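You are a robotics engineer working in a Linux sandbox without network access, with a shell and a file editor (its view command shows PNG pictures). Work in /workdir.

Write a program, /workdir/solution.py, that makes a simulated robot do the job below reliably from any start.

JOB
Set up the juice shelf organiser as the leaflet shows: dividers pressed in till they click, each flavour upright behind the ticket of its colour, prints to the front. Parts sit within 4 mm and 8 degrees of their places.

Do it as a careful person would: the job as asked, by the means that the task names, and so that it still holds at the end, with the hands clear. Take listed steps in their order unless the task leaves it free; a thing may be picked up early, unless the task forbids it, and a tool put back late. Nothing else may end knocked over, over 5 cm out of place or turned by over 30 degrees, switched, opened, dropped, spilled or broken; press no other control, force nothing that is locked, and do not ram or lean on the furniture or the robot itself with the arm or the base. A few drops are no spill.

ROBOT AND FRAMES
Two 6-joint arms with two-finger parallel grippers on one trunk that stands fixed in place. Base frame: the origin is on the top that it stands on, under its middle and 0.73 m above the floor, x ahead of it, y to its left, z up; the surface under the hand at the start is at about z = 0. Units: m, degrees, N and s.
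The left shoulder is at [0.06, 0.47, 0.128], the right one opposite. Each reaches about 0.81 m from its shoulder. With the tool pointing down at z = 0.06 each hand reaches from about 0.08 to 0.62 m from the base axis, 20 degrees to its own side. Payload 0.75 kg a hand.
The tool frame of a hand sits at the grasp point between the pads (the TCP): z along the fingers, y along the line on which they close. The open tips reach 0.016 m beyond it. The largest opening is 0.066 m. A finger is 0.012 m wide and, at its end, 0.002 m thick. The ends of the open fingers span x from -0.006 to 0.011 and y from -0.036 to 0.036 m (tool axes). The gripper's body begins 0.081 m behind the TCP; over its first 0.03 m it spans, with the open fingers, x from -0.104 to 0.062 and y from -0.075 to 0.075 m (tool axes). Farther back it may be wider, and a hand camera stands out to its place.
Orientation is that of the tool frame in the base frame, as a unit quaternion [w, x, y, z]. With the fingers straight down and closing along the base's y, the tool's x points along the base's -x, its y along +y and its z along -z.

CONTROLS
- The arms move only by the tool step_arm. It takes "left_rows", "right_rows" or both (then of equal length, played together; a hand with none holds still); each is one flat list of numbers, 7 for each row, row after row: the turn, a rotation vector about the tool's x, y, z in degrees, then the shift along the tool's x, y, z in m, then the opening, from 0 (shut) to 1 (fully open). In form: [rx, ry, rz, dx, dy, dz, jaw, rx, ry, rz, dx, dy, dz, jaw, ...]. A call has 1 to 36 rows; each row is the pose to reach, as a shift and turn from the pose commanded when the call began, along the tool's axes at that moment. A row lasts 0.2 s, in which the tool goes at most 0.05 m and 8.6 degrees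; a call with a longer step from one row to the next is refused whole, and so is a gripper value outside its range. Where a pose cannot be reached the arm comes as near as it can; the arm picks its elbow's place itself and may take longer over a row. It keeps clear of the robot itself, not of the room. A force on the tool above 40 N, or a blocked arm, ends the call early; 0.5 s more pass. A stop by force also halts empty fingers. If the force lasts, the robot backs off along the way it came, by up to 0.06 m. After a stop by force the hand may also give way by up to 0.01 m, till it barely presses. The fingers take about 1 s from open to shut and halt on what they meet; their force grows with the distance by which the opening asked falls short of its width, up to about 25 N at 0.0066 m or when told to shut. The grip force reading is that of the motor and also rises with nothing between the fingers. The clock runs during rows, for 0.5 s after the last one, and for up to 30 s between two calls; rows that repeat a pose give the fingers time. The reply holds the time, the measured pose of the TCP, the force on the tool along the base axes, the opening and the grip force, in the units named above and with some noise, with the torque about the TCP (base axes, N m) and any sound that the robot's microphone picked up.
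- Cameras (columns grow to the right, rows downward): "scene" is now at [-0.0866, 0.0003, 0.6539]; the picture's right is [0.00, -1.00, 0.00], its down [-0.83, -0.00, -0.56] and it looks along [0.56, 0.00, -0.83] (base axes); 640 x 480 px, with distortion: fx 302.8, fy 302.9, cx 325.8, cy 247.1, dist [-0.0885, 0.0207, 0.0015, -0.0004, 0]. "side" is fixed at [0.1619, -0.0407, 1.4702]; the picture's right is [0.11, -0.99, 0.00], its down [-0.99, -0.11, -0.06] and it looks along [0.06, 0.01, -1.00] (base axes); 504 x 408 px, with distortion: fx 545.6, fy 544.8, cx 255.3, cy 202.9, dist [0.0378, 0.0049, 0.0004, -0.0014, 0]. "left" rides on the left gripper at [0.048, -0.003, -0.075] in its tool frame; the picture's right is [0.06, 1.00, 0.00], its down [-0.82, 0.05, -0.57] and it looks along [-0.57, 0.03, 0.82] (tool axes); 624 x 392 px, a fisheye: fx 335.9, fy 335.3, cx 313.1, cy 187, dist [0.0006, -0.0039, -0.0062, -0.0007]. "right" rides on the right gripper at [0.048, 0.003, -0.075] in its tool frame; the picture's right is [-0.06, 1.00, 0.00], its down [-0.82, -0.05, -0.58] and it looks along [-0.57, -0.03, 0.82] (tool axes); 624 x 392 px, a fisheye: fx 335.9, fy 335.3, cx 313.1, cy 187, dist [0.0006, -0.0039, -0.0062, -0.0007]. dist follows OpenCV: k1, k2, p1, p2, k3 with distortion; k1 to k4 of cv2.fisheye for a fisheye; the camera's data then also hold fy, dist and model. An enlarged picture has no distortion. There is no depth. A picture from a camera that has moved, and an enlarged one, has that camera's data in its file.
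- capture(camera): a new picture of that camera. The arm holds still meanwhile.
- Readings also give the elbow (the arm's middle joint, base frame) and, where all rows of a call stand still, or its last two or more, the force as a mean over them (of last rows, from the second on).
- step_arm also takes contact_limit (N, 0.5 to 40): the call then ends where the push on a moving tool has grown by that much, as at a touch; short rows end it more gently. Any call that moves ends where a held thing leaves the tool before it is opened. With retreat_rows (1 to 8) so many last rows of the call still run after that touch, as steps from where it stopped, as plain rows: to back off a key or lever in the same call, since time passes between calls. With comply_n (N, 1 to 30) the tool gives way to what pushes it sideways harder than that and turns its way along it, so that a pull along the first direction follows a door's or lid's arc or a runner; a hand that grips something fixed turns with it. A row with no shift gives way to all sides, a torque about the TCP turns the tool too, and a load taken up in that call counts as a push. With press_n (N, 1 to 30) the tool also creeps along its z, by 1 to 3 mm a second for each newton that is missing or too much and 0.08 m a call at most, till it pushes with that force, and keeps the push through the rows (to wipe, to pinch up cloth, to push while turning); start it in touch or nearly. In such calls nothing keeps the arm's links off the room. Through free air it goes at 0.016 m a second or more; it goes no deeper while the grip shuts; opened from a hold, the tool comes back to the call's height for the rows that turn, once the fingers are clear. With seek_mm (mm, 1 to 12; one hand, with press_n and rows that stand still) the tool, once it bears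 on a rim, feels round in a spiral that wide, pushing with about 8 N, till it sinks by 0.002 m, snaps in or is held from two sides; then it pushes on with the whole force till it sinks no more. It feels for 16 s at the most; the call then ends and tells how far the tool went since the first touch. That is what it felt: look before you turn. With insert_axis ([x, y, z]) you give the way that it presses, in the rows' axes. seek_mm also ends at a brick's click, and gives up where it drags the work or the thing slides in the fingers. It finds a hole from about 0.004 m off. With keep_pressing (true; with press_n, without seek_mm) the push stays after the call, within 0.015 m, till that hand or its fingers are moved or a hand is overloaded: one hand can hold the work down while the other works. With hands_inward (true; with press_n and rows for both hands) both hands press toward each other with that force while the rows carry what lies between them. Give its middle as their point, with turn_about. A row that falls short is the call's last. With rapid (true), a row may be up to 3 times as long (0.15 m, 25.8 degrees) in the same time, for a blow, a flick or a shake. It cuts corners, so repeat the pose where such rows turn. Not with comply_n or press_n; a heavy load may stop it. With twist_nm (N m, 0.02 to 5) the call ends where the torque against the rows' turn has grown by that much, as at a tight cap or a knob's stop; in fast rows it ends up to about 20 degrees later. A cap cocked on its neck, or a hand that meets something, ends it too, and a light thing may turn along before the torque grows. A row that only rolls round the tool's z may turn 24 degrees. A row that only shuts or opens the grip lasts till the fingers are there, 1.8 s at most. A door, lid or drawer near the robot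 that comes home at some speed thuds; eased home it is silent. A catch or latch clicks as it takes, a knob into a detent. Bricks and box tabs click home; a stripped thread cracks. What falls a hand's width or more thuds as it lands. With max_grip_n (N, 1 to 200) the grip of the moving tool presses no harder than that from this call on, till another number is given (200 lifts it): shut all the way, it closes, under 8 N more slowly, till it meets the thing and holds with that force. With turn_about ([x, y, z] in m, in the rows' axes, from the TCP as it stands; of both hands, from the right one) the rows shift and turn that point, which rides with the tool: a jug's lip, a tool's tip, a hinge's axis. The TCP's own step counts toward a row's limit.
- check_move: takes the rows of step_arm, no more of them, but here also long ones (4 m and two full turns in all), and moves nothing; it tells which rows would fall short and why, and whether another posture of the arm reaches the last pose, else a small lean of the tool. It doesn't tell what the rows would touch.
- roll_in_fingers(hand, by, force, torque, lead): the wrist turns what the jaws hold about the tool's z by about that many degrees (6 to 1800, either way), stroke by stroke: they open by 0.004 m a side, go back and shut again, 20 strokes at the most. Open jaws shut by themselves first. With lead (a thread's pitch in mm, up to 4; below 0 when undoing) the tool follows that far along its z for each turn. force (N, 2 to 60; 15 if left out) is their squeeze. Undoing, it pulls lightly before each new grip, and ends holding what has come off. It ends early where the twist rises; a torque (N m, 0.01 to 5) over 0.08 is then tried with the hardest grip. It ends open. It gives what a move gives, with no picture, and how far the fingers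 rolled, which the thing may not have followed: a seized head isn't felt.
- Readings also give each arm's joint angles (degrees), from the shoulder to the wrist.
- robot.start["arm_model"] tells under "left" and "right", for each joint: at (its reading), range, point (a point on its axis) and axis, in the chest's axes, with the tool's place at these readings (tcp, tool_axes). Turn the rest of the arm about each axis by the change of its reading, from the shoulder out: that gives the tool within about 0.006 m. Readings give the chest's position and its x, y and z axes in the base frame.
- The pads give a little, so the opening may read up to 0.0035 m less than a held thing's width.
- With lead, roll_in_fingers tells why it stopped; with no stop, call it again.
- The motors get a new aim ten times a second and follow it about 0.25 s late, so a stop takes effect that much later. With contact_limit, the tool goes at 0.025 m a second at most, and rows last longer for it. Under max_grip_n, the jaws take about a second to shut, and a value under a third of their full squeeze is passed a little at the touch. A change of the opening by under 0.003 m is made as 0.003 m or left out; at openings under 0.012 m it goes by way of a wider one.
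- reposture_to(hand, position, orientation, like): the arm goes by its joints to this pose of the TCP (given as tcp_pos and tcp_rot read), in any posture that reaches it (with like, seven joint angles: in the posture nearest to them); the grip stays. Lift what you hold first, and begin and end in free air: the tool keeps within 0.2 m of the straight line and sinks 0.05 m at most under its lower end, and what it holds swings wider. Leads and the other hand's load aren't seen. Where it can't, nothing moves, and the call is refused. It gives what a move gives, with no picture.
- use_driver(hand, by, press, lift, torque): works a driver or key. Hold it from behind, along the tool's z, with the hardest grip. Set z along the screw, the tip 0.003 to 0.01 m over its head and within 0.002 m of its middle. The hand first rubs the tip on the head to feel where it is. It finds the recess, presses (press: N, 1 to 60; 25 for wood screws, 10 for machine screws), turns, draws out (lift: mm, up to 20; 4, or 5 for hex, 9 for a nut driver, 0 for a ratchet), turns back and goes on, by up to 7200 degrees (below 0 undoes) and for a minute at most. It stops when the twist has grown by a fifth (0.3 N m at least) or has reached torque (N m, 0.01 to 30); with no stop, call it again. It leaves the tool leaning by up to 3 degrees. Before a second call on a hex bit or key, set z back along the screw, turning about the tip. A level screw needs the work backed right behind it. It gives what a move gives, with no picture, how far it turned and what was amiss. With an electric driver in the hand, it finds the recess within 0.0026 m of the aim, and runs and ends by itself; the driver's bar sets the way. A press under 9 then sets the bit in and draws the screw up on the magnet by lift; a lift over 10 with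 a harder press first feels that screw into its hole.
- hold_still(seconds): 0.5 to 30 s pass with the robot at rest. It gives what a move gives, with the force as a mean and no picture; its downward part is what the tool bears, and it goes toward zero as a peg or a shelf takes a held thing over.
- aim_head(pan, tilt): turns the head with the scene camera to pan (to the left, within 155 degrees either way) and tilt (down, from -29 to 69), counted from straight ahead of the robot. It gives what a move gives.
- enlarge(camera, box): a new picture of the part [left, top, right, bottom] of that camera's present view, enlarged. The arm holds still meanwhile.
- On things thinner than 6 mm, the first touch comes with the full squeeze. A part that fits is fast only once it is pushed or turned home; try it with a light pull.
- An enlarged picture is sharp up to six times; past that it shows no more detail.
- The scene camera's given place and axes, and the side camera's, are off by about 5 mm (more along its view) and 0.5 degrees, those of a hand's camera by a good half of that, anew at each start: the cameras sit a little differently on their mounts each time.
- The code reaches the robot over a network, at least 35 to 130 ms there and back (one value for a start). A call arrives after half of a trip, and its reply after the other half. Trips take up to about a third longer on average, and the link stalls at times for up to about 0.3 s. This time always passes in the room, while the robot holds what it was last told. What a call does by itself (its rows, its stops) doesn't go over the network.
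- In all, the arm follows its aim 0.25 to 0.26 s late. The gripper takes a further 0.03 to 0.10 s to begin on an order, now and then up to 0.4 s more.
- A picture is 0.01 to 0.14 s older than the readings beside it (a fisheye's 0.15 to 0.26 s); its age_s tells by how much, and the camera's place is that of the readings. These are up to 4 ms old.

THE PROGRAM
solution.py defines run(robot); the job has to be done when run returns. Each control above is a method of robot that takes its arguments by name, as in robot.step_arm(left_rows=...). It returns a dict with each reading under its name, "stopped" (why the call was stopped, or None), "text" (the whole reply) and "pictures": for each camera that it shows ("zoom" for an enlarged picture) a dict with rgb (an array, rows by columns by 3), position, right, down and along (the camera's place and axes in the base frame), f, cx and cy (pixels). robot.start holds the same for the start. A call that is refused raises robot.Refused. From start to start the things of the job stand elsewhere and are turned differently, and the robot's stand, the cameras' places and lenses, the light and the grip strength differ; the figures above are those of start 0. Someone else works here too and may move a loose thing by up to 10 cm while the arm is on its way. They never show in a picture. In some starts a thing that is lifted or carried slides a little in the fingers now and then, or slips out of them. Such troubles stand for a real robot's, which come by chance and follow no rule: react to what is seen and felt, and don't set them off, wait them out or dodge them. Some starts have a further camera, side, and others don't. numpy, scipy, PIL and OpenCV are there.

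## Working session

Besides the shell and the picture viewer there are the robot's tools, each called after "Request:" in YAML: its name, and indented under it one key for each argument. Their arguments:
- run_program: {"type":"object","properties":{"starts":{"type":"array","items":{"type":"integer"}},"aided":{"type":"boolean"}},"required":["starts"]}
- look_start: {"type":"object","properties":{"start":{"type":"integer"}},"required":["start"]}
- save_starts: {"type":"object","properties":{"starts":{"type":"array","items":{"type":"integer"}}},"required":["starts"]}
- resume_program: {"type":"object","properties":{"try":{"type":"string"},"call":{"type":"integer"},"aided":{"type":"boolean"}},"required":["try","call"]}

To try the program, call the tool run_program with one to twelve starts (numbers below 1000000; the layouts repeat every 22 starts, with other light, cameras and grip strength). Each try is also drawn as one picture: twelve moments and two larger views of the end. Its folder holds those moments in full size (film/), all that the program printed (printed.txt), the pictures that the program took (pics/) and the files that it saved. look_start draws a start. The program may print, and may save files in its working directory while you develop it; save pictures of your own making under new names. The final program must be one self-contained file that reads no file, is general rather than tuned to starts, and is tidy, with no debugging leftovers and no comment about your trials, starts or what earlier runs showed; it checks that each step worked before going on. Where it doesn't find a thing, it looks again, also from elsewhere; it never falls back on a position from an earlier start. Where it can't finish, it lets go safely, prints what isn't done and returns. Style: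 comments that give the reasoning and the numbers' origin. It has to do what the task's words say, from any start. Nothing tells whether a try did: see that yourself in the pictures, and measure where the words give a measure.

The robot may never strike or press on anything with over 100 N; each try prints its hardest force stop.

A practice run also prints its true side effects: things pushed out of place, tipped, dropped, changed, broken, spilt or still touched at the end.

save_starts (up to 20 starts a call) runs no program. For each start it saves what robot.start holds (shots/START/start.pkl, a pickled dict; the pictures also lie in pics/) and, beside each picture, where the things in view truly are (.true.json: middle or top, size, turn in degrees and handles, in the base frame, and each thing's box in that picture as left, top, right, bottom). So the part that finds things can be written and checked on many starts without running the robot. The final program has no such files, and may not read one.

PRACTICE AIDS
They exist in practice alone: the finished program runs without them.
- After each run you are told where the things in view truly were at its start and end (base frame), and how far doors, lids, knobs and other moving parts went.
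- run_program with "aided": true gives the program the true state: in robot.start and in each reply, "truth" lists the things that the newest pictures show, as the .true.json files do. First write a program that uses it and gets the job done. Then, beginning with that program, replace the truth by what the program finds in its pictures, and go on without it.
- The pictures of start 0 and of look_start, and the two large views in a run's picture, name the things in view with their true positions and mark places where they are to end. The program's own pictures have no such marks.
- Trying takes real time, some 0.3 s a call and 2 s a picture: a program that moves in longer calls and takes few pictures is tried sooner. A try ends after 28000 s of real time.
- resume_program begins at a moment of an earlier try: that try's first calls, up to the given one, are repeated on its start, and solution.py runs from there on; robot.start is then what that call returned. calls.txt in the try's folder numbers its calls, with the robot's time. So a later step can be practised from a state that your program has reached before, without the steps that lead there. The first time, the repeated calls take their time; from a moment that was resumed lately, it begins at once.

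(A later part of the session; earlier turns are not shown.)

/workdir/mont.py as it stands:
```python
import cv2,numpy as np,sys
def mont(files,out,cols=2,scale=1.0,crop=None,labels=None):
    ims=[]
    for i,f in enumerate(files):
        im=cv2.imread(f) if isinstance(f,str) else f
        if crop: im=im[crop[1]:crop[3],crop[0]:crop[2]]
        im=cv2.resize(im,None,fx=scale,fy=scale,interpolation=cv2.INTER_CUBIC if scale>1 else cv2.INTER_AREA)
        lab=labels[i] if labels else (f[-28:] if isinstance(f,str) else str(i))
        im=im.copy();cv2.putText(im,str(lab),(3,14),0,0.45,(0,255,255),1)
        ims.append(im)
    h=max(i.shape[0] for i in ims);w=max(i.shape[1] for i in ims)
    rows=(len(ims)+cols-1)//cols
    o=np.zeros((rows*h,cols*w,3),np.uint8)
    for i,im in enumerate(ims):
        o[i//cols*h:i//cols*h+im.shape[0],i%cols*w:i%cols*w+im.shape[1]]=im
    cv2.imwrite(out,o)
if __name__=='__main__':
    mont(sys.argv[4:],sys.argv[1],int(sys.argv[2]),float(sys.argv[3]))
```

View /workdir/v/sc0.png

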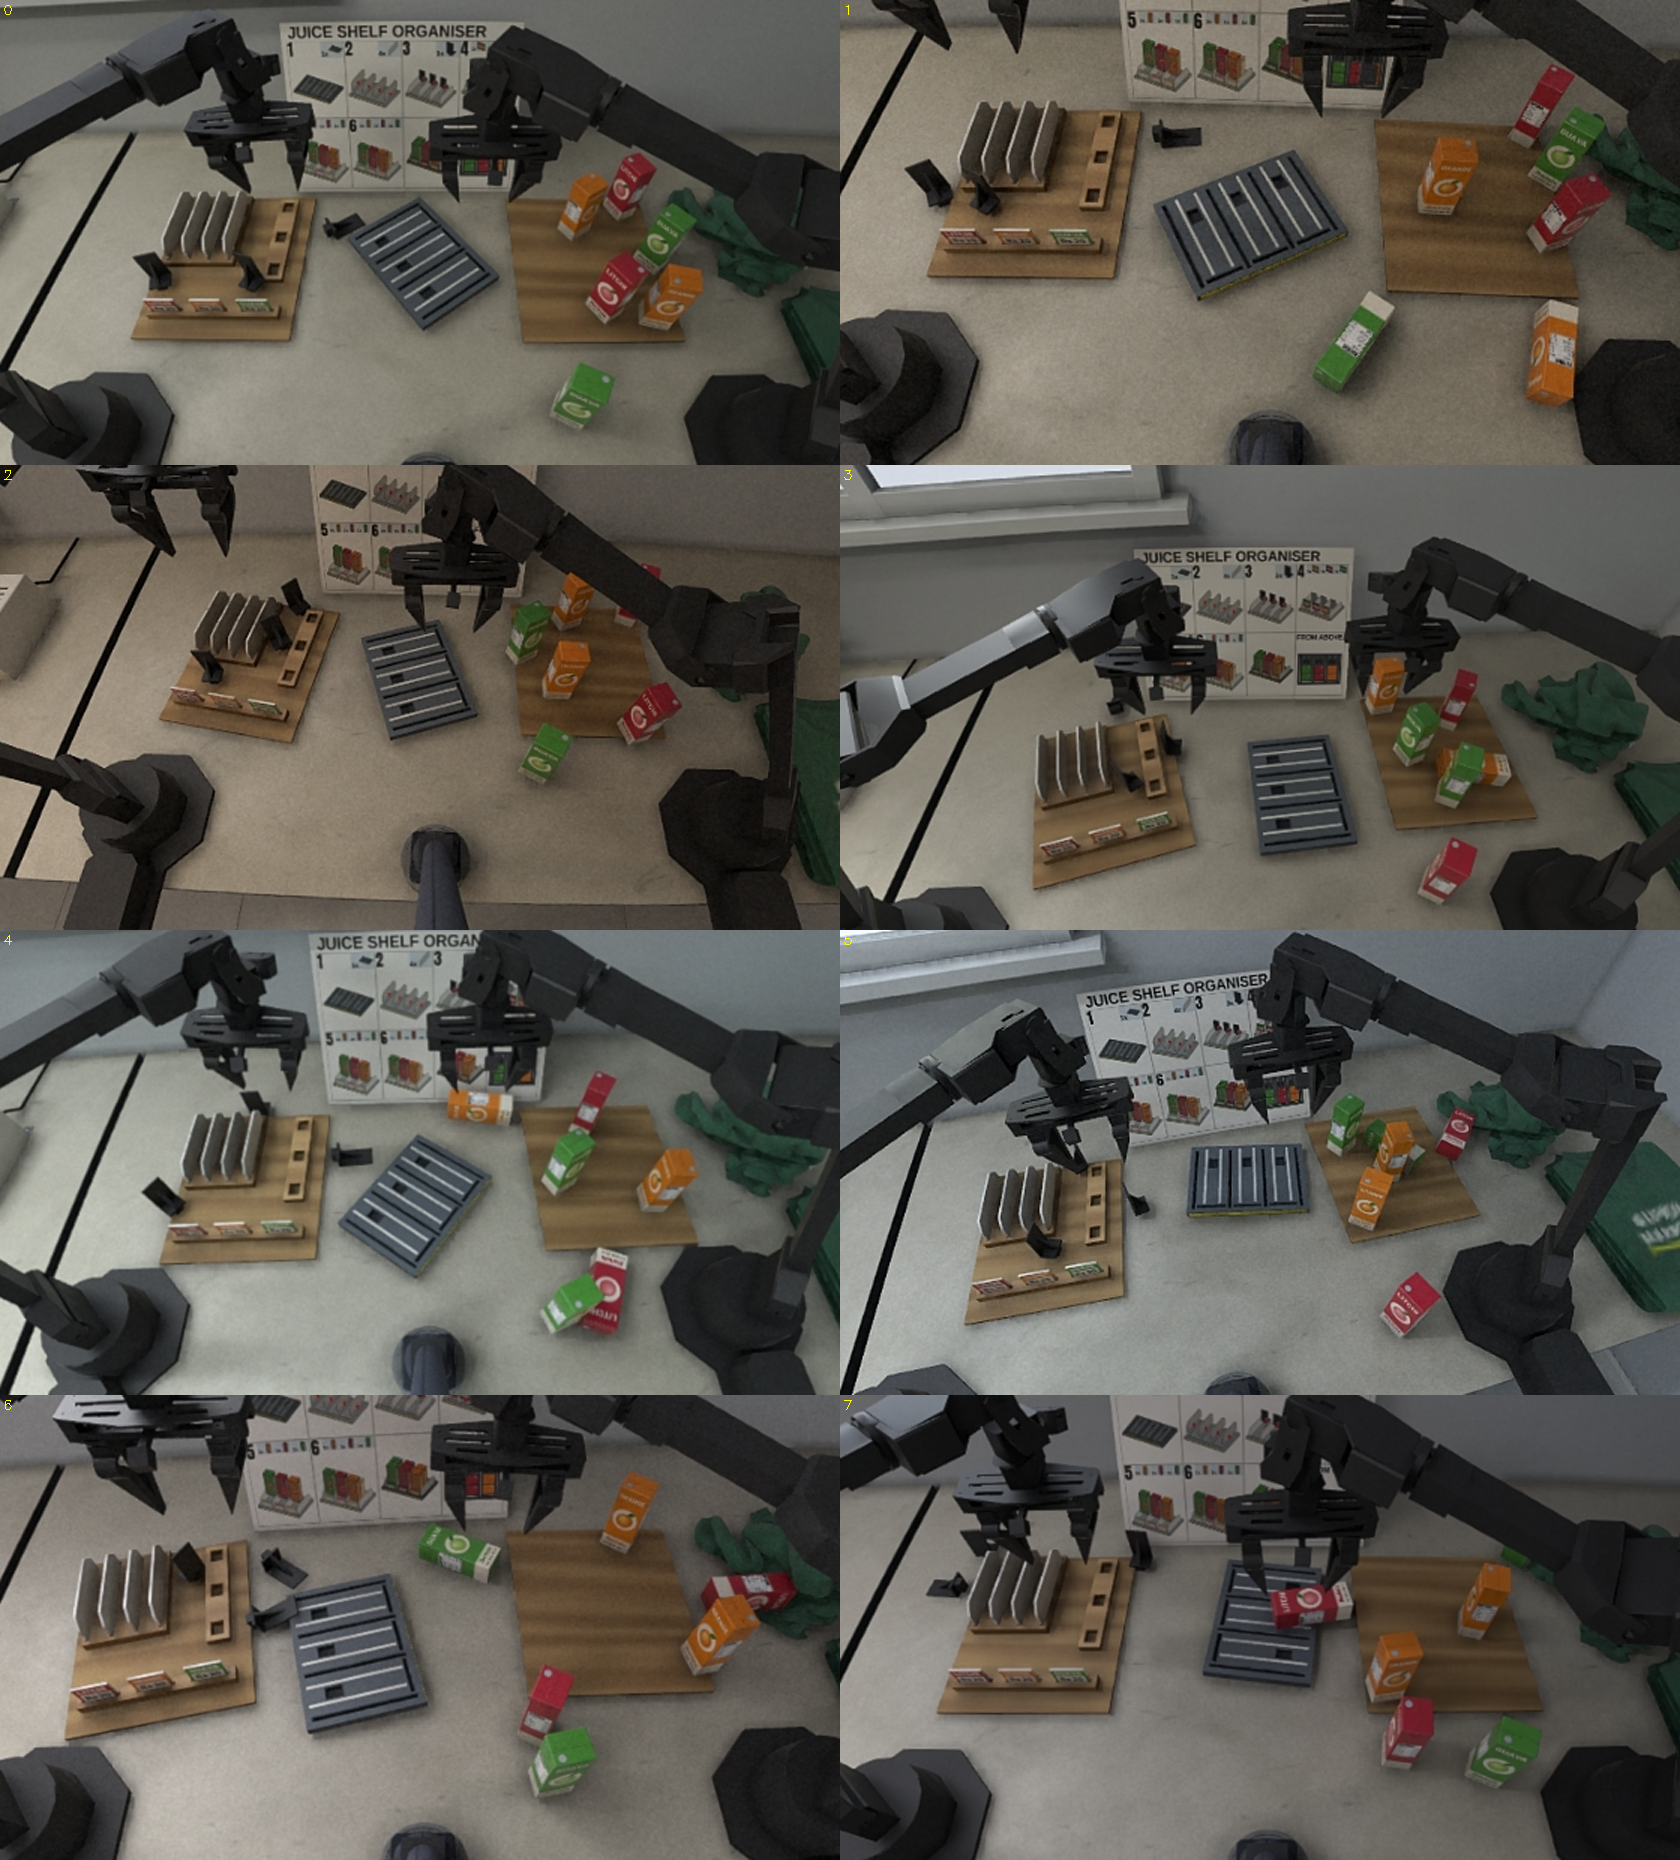

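View /workdir/v/sc1.png

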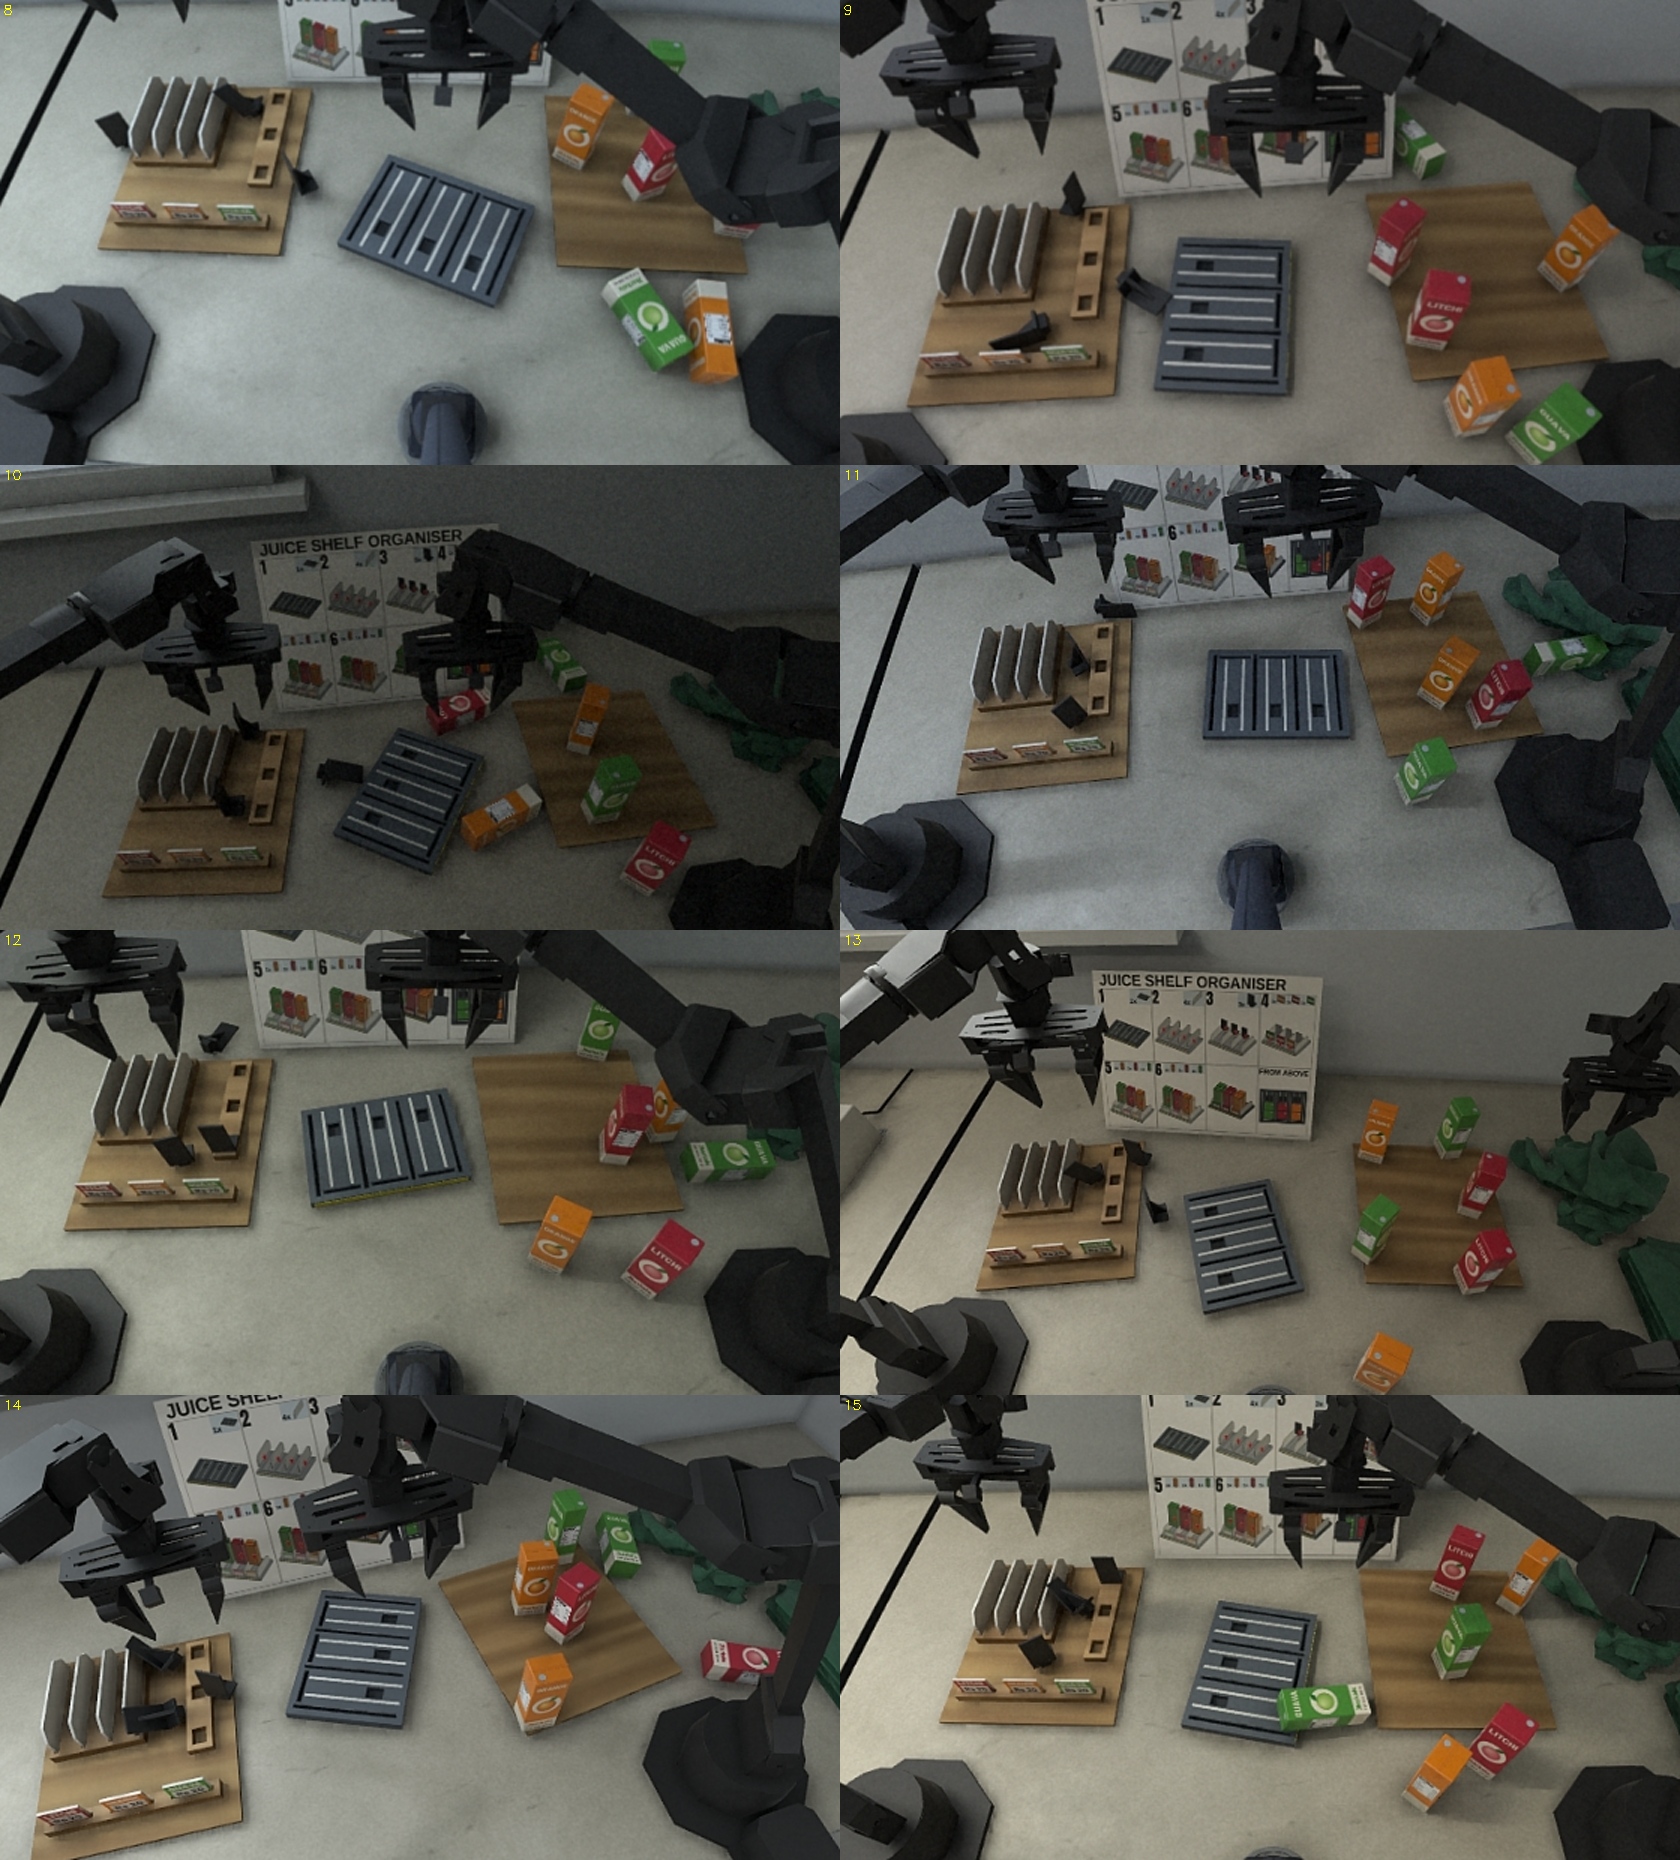

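View /workdir/v/sc2.png

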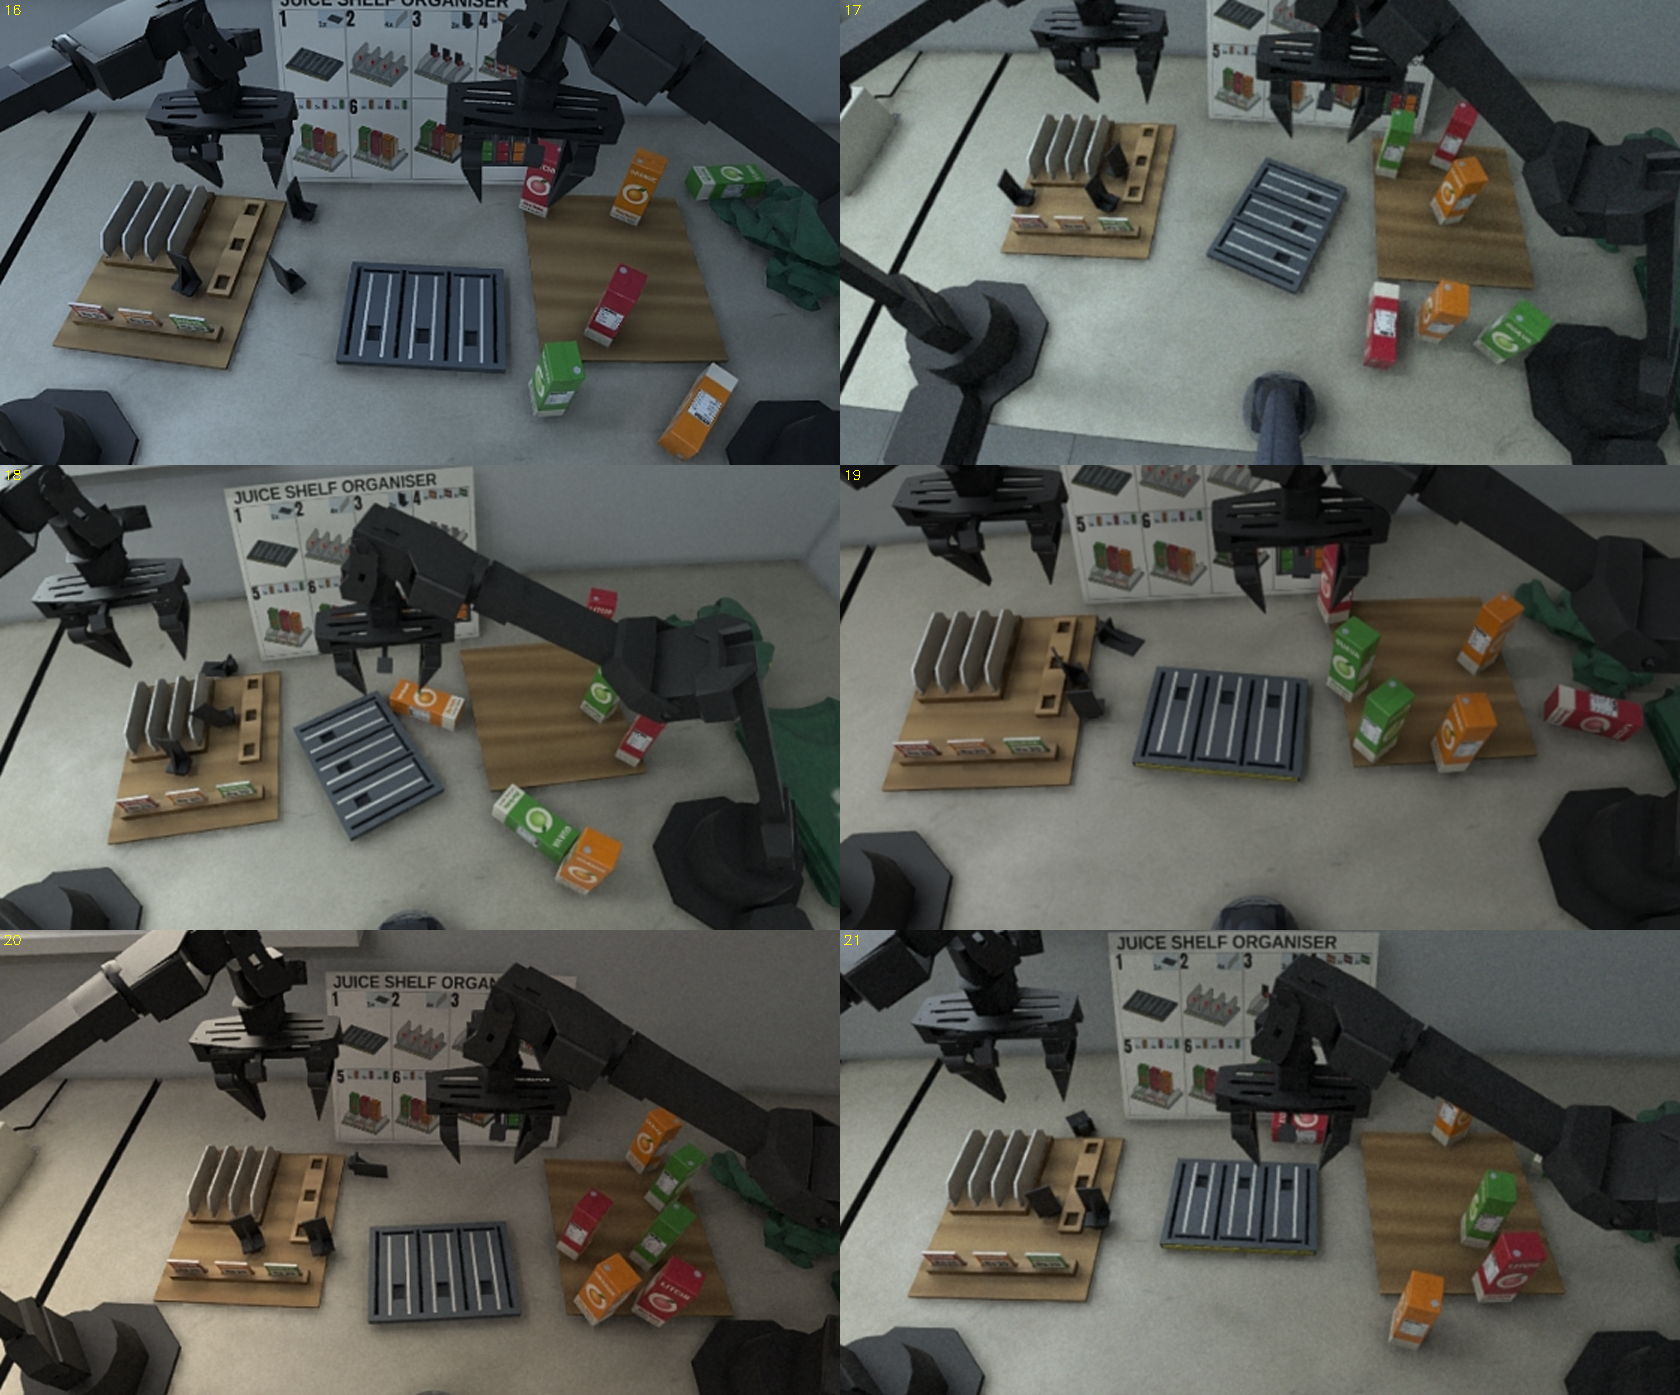

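```bash
cd /workdir; cat > solution.py <<'E'
import numpy as np
def run(robot):
    print([k for k in dir(robot) if not k.startswith('_')])
    if 'truth' in robot.start: print(robot.start['truth'])
    def z(box):
        r=robot.enlarge(camera='scene',box=box)
        p=r['pictures']['zoom']
        print({a:(b.shape if a=='rgb' else b) for a,b in p.items()})
        return r
    r=z([205,90,365,215]); print(r['text'])
    z([205,100,285,160]);z([285,100,365,160]);z([205,155,285,215]);z([285,155,365,215])
    z([250,220,370,330])
    z([120,200,260,320])
    z([370,170,520,310])
E
```

```text
(no output)
```

Request:
run_program:
  starts: [13]
  aided: true

```text
start 13: the program ran to its end; ended at 1 s after 8 calls; force stops 0; side effects: none; picture: runs/003_start13/film.png
truly, at the start (base frame, m): lane deck middle [0.288, 0.062, 0.008], turned 16.0 degrees; back stop middle [0.454, 0.262, 0.044], turned -105.0 degrees; back stop middle [0.405, 0.351, 0.042], turned -68.0 degrees; back stop middle [0.335, 0.206, 0.036], turned -161.0 degrees; guava shelf ticket middle [0.251, 0.288, 0.031], turned -82.0 degrees; litchi shelf ticket middle [0.229, 0.436, 0.031], turned -82.0 degrees; orange shelf ticket middle [0.24, 0.362, 0.031], turned -82.0 degrees; guava drink carton middle [0.279, -0.152, 0.068], turned 138.0 degrees; litchi drink carton middle [0.228, -0.312, 0.068], turned -170.0 degrees; orange drink carton middle [0.074, -0.143, 0.06], turned 64.0 degrees; guava drink carton middle [0.511, -0.331, 0.068], turned -169.0 degrees; litchi drink carton middle [0.375, -0.346, 0.068], turned -20.0 degrees; orange drink carton middle [0.492, -0.18, 0.068], turned 70.0 degrees; lane divider middle [0.393, 0.49, 0.034], turned -82.0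 degrees; lane divider middle [0.398, 0.455, 0.034], turned -82.0 degrees; lane divider middle [0.403, 0.419, 0.034], turned -82.0 degrees
truly, at the end (base frame, m): lane deck middle [0.288, 0.062, 0.008], turned 16.0 degrees; back stop middle [0.454, 0.262, 0.044], turned -105.0 degrees; back stop middle [0.405, 0.351, 0.042], turned -68.0 degrees; back stop middle [0.335, 0.206, 0.036], turned -161.0 degrees; guava shelf ticket middle [0.251, 0.288, 0.031], turned -82.0 degrees; litchi shelf ticket middle [0.229, 0.436, 0.031], turned -82.0 degrees; orange shelf ticket middle [0.24, 0.362, 0.031], turned -82.0 degrees; guava drink carton middle [0.279, -0.152, 0.068], turned 138.0 degrees; litchi drink carton middle [0.228, -0.312, 0.068], turned -170.0 degrees; orange drink carton middle [0.074, -0.143, 0.06], turned 64.0 degrees; guava drink carton middle [0.511, -0.331, 0.068], turned -169.0 degrees; litchi drink carton middle [0.375, -0.346, 0.068], turned -20.0 degrees; orange drink carton middle [0.492, -0.18, 0.068], turned 70.0 degrees; lane divider middle [0.393, 0.49, 0.034], turned -82.0 degrees; lane divider middle [0.398, 0.455, 0.034], turned -82.0 degrees; lane divider middle [0.403, 0.419, 0.034], turned -82.0 degrees
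e': [0.393, 0.49, 0.034], 'size': [0.004, 0.14, 0.052], 'yaw': -82.0, 'tilt': 0, 'foot_top_z': [0.008, 0.06]}, {'name': 'lane divider', 'centre': [0.398, 0.455, 0.034], 'size': [0.004, 0.14, 0.052], 'yaw': -82.0, 'tilt': 0, 'foot_top_z': [0.008, 0.06]}, {'name': 'lane divider', 'centre': [0.403, 0.419, 0.034], 'size': [0.004, 0.14, 0.052], 'yaw': -82.0, 'tilt': 0, 'foot_top_z': [0.008, 0.06]}]
{'position': array([-0.084,  0.003,  0.657]), 'right': array([ 0.0397, -0.9992,  0.    ]), 'down': array([-0.8005, -0.0318, -0.5984]), 'along': array([ 0.598 ,  0.0237, -0.8012]), 'f': 1093.8, 'cx': 475.7, 'cy': 597.7, 'age_s': 0.027, 'rgb': (480, 640, 3)}
3.65 times; it has an f, cx and cy of its own
{'position': array([-0.084,  0.003,  0.657]), 'right': array([ 0.0397, -0.9992,  0.    ]), 'down': array([-0.8005, -0.0318, -0.5984]), 'along': array([ 0.598 ,  0.0237, -0.8012]), 'f': 2218.7, 'cx': 936.8, 'cy': 1132.0, 'age_s': 0.017, 'rgb': (480, 640, 3)}
{'position': array([-0.084,  0.003,  0.657]), 'right': array([ 0.0397, -0.9992,  0.    ]), 'down': array([-0.8005, -0.0318, -0.5984]), 'along': array([ 0.598 ,  0.0237, -0.8012]), 'f': 2280.3, 'cx': 325.9, 'cy': 1149.3, 'age_s': 0.027, 'rgb': (480, 640, 3)}
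{'position': array([-0.084,  0.003,  0.657]), 'right': array([ 0.0397, -0.9992,  0.    ]), 'down': array([-0.8005, -0.0318, -0.5984]), 'along': array([ 0.598 ,  0.0237, -0.8012]), 'f': 2310.7, 'cx': 954.9, 'cy': 728.8, 'age_s': 0.027, 'rgb': (480, 640, 3)}
{'position': array([-0.084,  0.003,  0.657]), 'right': array([ 0.0397, -0.9992,  0.    ]), 'down': array([-0.8005, -0.0318, -0.5984]), 'along': array([ 0.598 ,  0.0237, -0.8012]), 'f': 2356.2, 'cx': 326.5, 'cy': 732.9, 'age_s': 0.027, 'rgb': (480, 640, 3)}
{'position': array([-0.084,  0.003,  0.657]), 'right': array([ 0.0397, -0.9992,  0.    ]), 'down': array([-0.8005, -0.0318, -0.5984]), 'along': array([ 0.598 ,  0.0237, -0.8012]), 'f': 1294.4, 'cx': 389.2, 'cy': 117.8, 'age_s': 0.017, 'rgb': (480, 640, 3)}
{'position': array([-0.084,  0.003,  0.657]), 'right': array([ 0.0397, -0.9992,  0.    ]), 'down': array([-0.8005, -0.0318, -0.5984]), 'along': array([ 0.598 ,  0.0237, -0.8012]), 'f': 1146.9, 'cx': 858.3, 'cy': 189.1, 'age_s': 0.018, 'rgb': (480, 640, 3)}
{'position': array([-0.084,  0.003,  0.657]), 'right': array([ 0.0397, -0.9992,  0.    ]), 'down': array([-0.8005, -0.0318, -0.5984]), 'along': array([ 0.598 ,  0.0237, -0.8012]), 'f': 984.1, 'cx': -86.5, 'cy': 265.5, 'age_s': 0.018, 'rgb': (480, 640, 3)}
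```

```bash
cd /workdir; ls runs/003_start13 runs/003_start13/pics; cat runs/003_start13/calls.txt; head -c 600 runs/003_start13/printed.txt; python3 mont.py v/a.png 2 1.3 $(ls runs/003_start13/pics/*zoom*.png | sed -n 2,5p);  python3 mont.py v/b.png 2 1.3 $(ls runs/003_start13/pics/*zoom*.png | sed -n '1p;6,8p')
```

```text
runs/003_start13:
calls.txt
film
film.png
pics
printed.txt
solution.py

runs/003_start13/pics:
000_left.json
000_left.png
000_right.json
000_right.png
000_scene.json
000_scene.png
000_side.json
000_side.png
001_zoom.json
001_zoom.png
002_zoom.json
002_zoom.png
003_zoom.json
003_zoom.png
004_zoom.json
004_zoom.png
005_zoom.json
005_zoom.png
006_zoom.json
006_zoom.png
007_zoom.json
007_zoom.png
008_zoom.json
008_zoom.png
1 0.1 s enlarge
2 0.2 s enlarge
3 0.3 s enlarge
4 0.4 s enlarge
5 0.5 s enlarge
6 0.6 s enlarge
7 0.7 s enlarge
8 0.8 s enlarge
['Refused', 'start']
[{'name': 'lane deck', 'centre': [0.288, 0.062, 0.008], 'size': [0.224, 0.16, 0.016], 'yaw': 16.0, 'tilt': 0, 'foot_top_z': [0.0, 0.016]}, {'name': 'back stop', 'centre': [0.454, 0.262, 0.044], 'size': [0.036, 0.028, 0.072], 'yaw': -105.0, 'tilt': 0, 'foot_top_z': [0.008, 0.081]}, {'name': 'back stop', 'centre': [0.405, 0.351, 0.042], 'size': [0.036, 0.028, 0.072], 'yaw': -68.0, 'tilt': 36, 'foot_top_z': [0.002, 0.081]}, {'name': 'back stop', 'centre': [0.335, 0.206, 0.036], 'size': [0.036, 0.028, 0.072], 'yaw': -161.0, 'tilt': 0, 'foot_top_z': [0.0, 0.073]}, {'name': 'gua
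```

View /workdir/v/a.png

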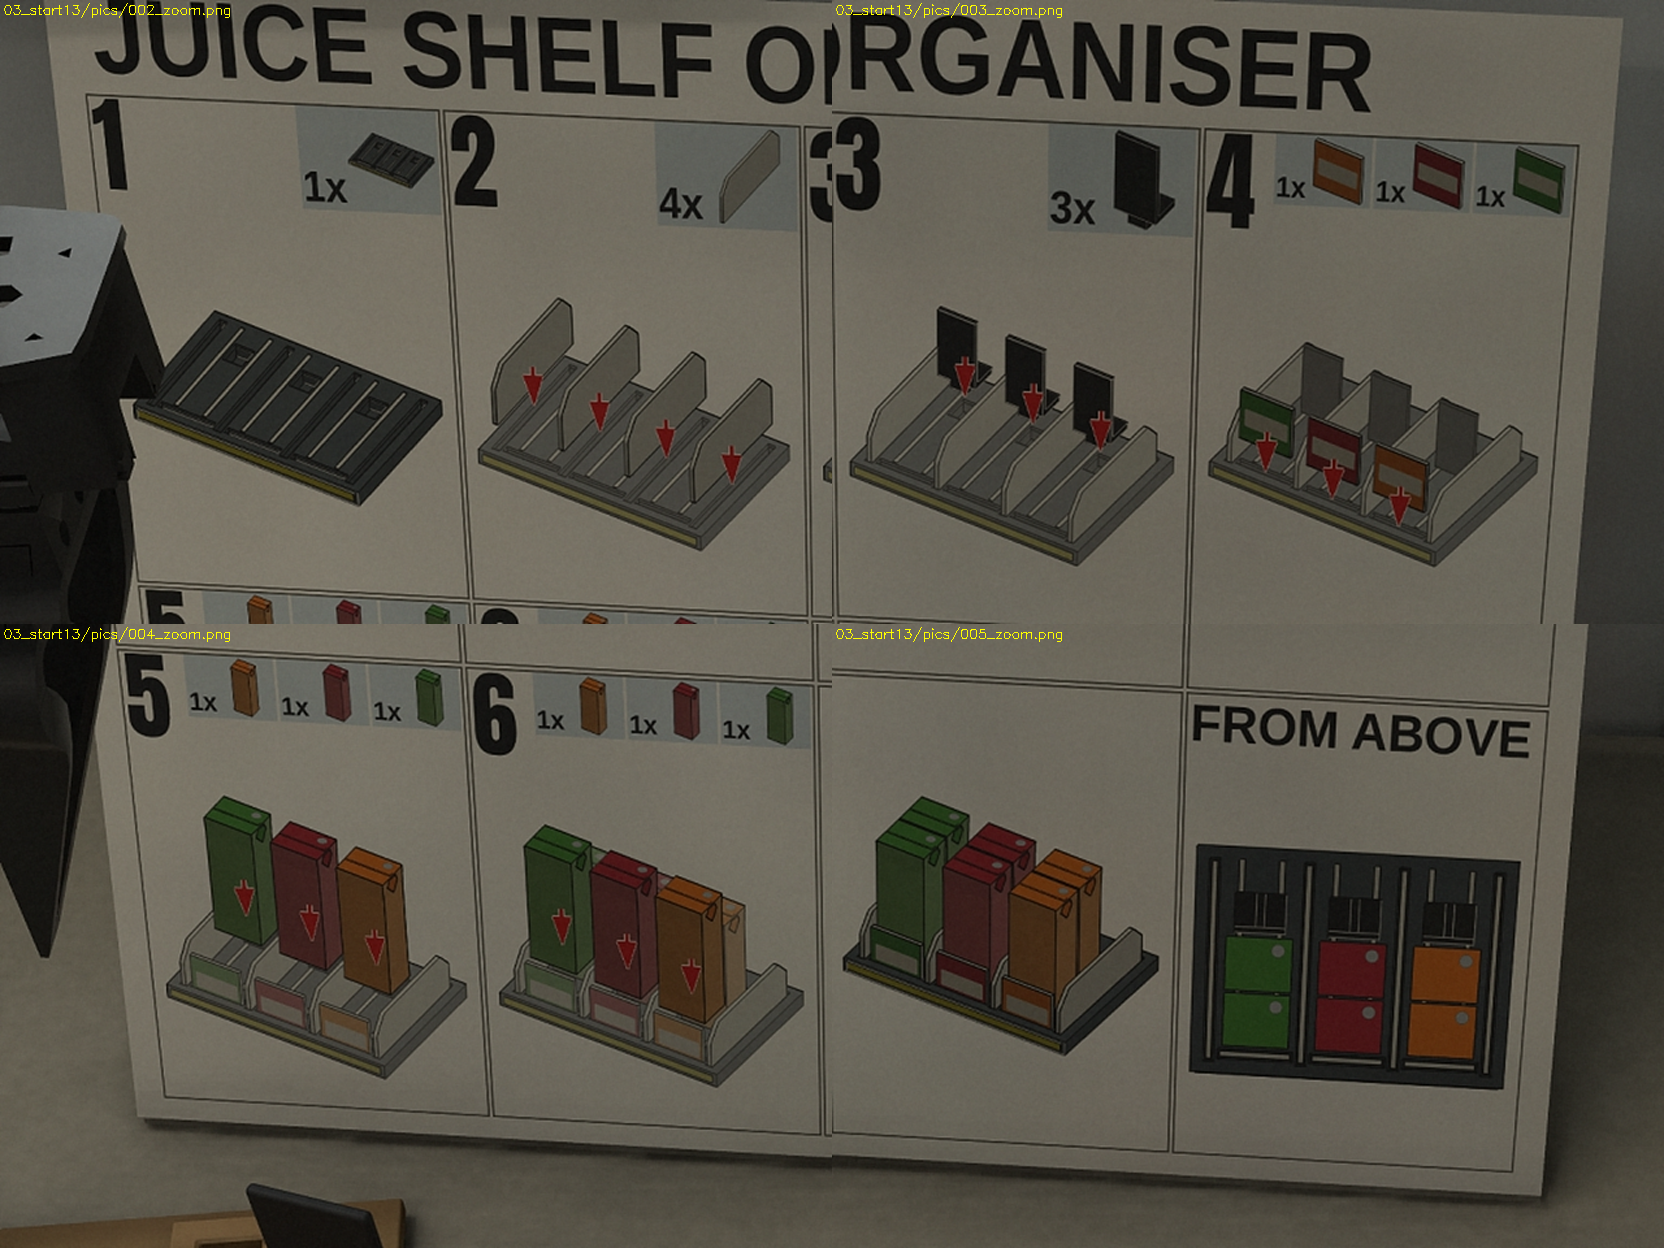

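View /workdir/v/b.png

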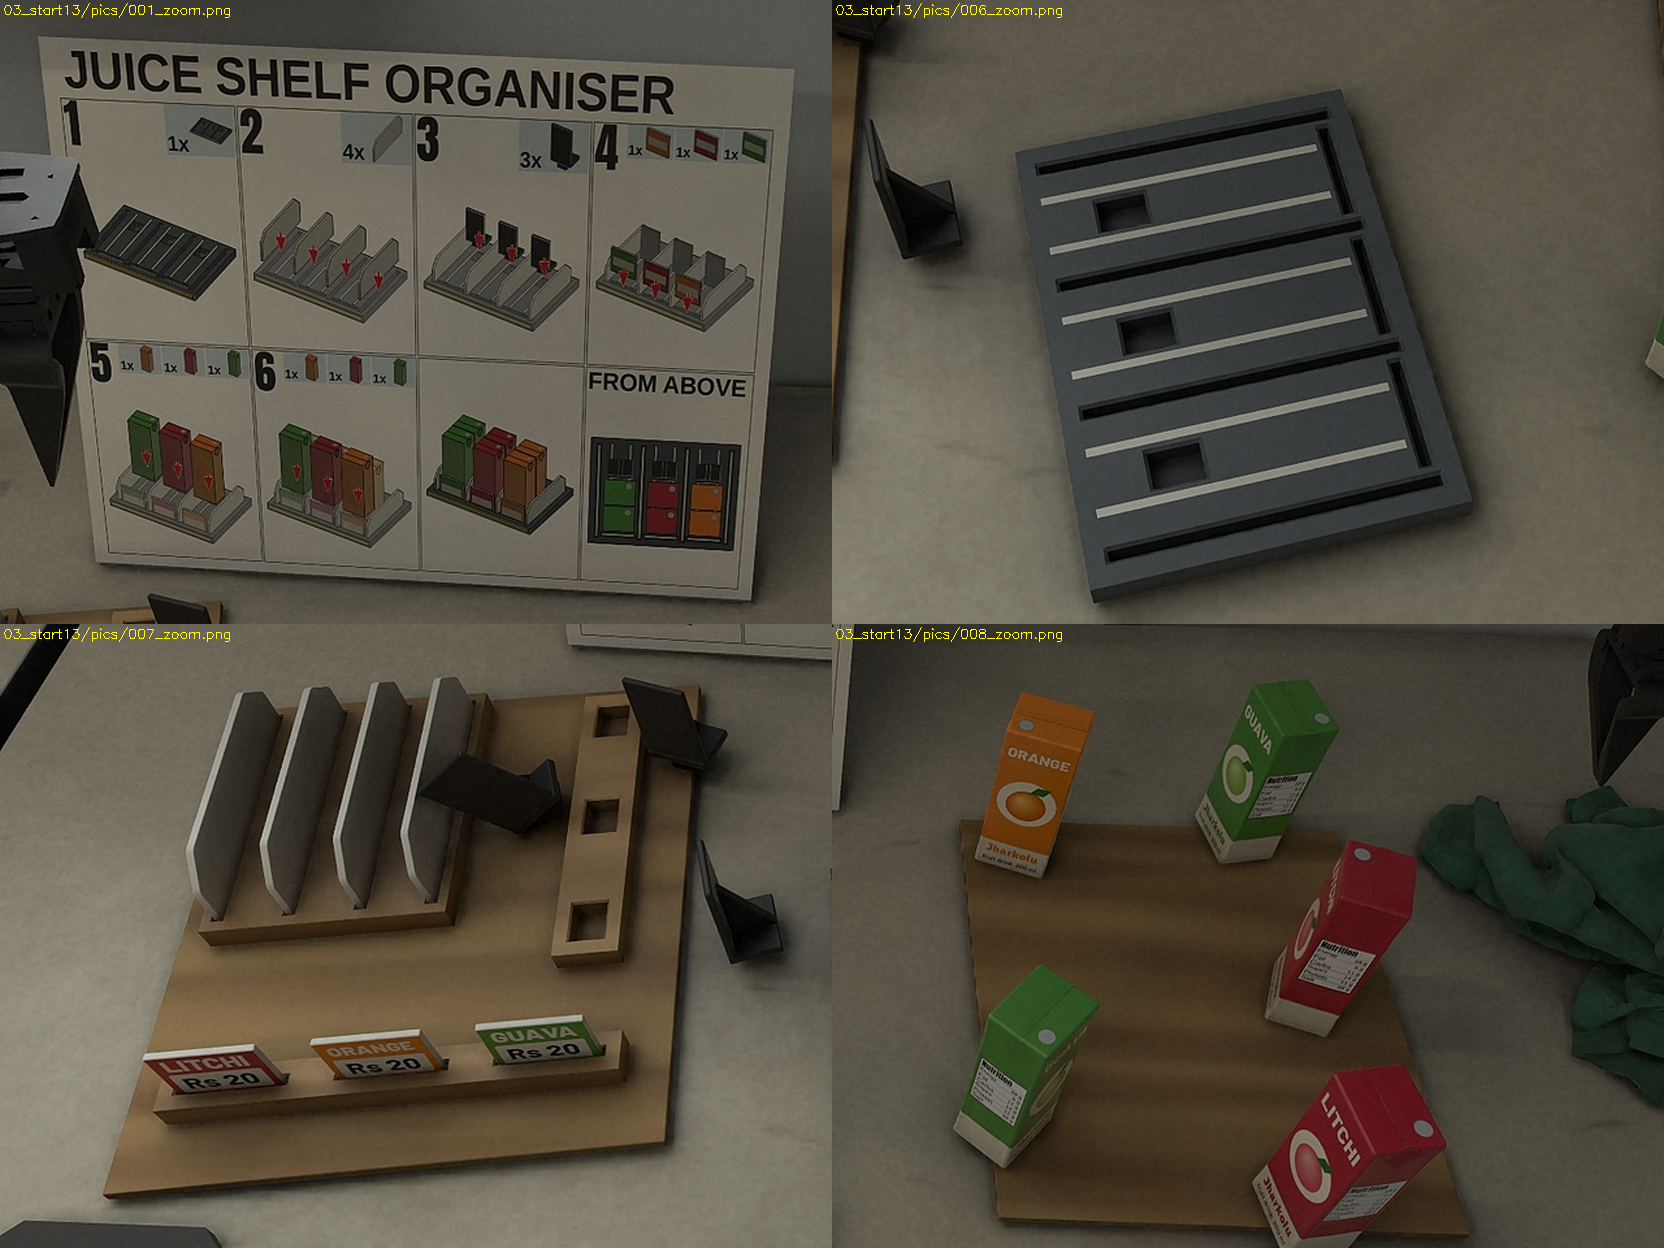

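View /workdir/runs/003_start13/film.png

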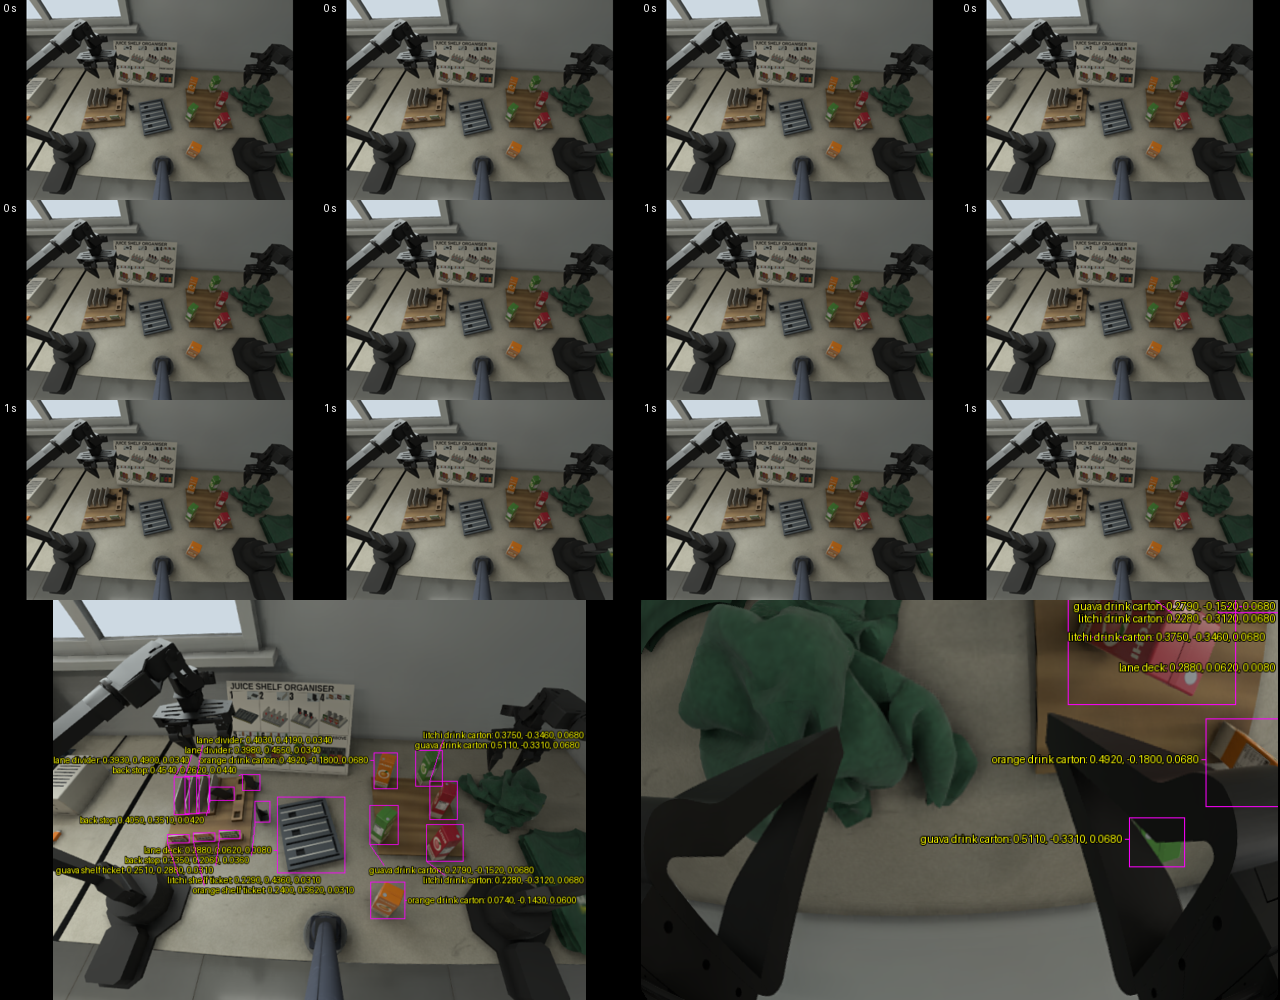

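```bash
cd /workdir
cat > solution.py <<'E'
import numpy as np, time, os
from scipy.spatial.transform import Rotation as Ro
def run(robot):
    print(os.getcwd(), os.cpu_count())
    def show(r,tag):
        print('==',tag, list(r['pictures'].keys()) if 'pictures' in r else None, r['stopped']); print(r['text'])
    t=time.time()
    r=robot.step_arm(left_rows=[0,0,0,0,0,0,1]*3); show(r,'still'); print(r.keys()); print(time.time()-t)
    r=robot.check_move(left_rows=[0,0,0,0,0,0.05,1, 0,0,0,0,-0.6,0.05,1]); print(r)
    t=time.time()
    r=robot.step_arm(left_rows=sum([[0,0,0,0.01*i,-0.03*i,0.015*i,1] for i in range(1,6)],[])); show(r,'move');print(time.time()-t)
    t=time.time()
    r=robot.hold_still(seconds=1); show(r,'hold');print(time.time()-t)
    t=time.time()
    r=robot.capture(camera='left'); show(r,'cap');print(time.time()-t)
    t=time.time()
    r=robot.enlarge(camera='left',box=[150,0,470,200]); show(r,'enl');print(time.time()-t)
    print({a:(b.shape if a=='rgb' else b) for a,b in r['pictures']['zoom'].items()})
    r=robot.enlarge(camera='left',box=[0,0,624,392]); show(r,'enl');print(time.time()-t)
    print({a:(b.shape if a=='rgb' else b) for a,b in r['pictures']['zoom'].items()})
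    r=robot.enlarge(camera='left',box=[0,0,200,300]); show(r,'enl');print(time.time()-t)
    print({a:(b.shape if a=='rgb' else b) for a,b in r['pictures']['zoom'].items()})
    r=robot.step_arm(left_rows=[0,0,0,0,0,0,0.]); show(r,'shut')
    r=robot.capture(camera='left')
    r=robot.enlarge(camera='scene',box=[200,130,380,290]);
E
```

```text
(no output)
```

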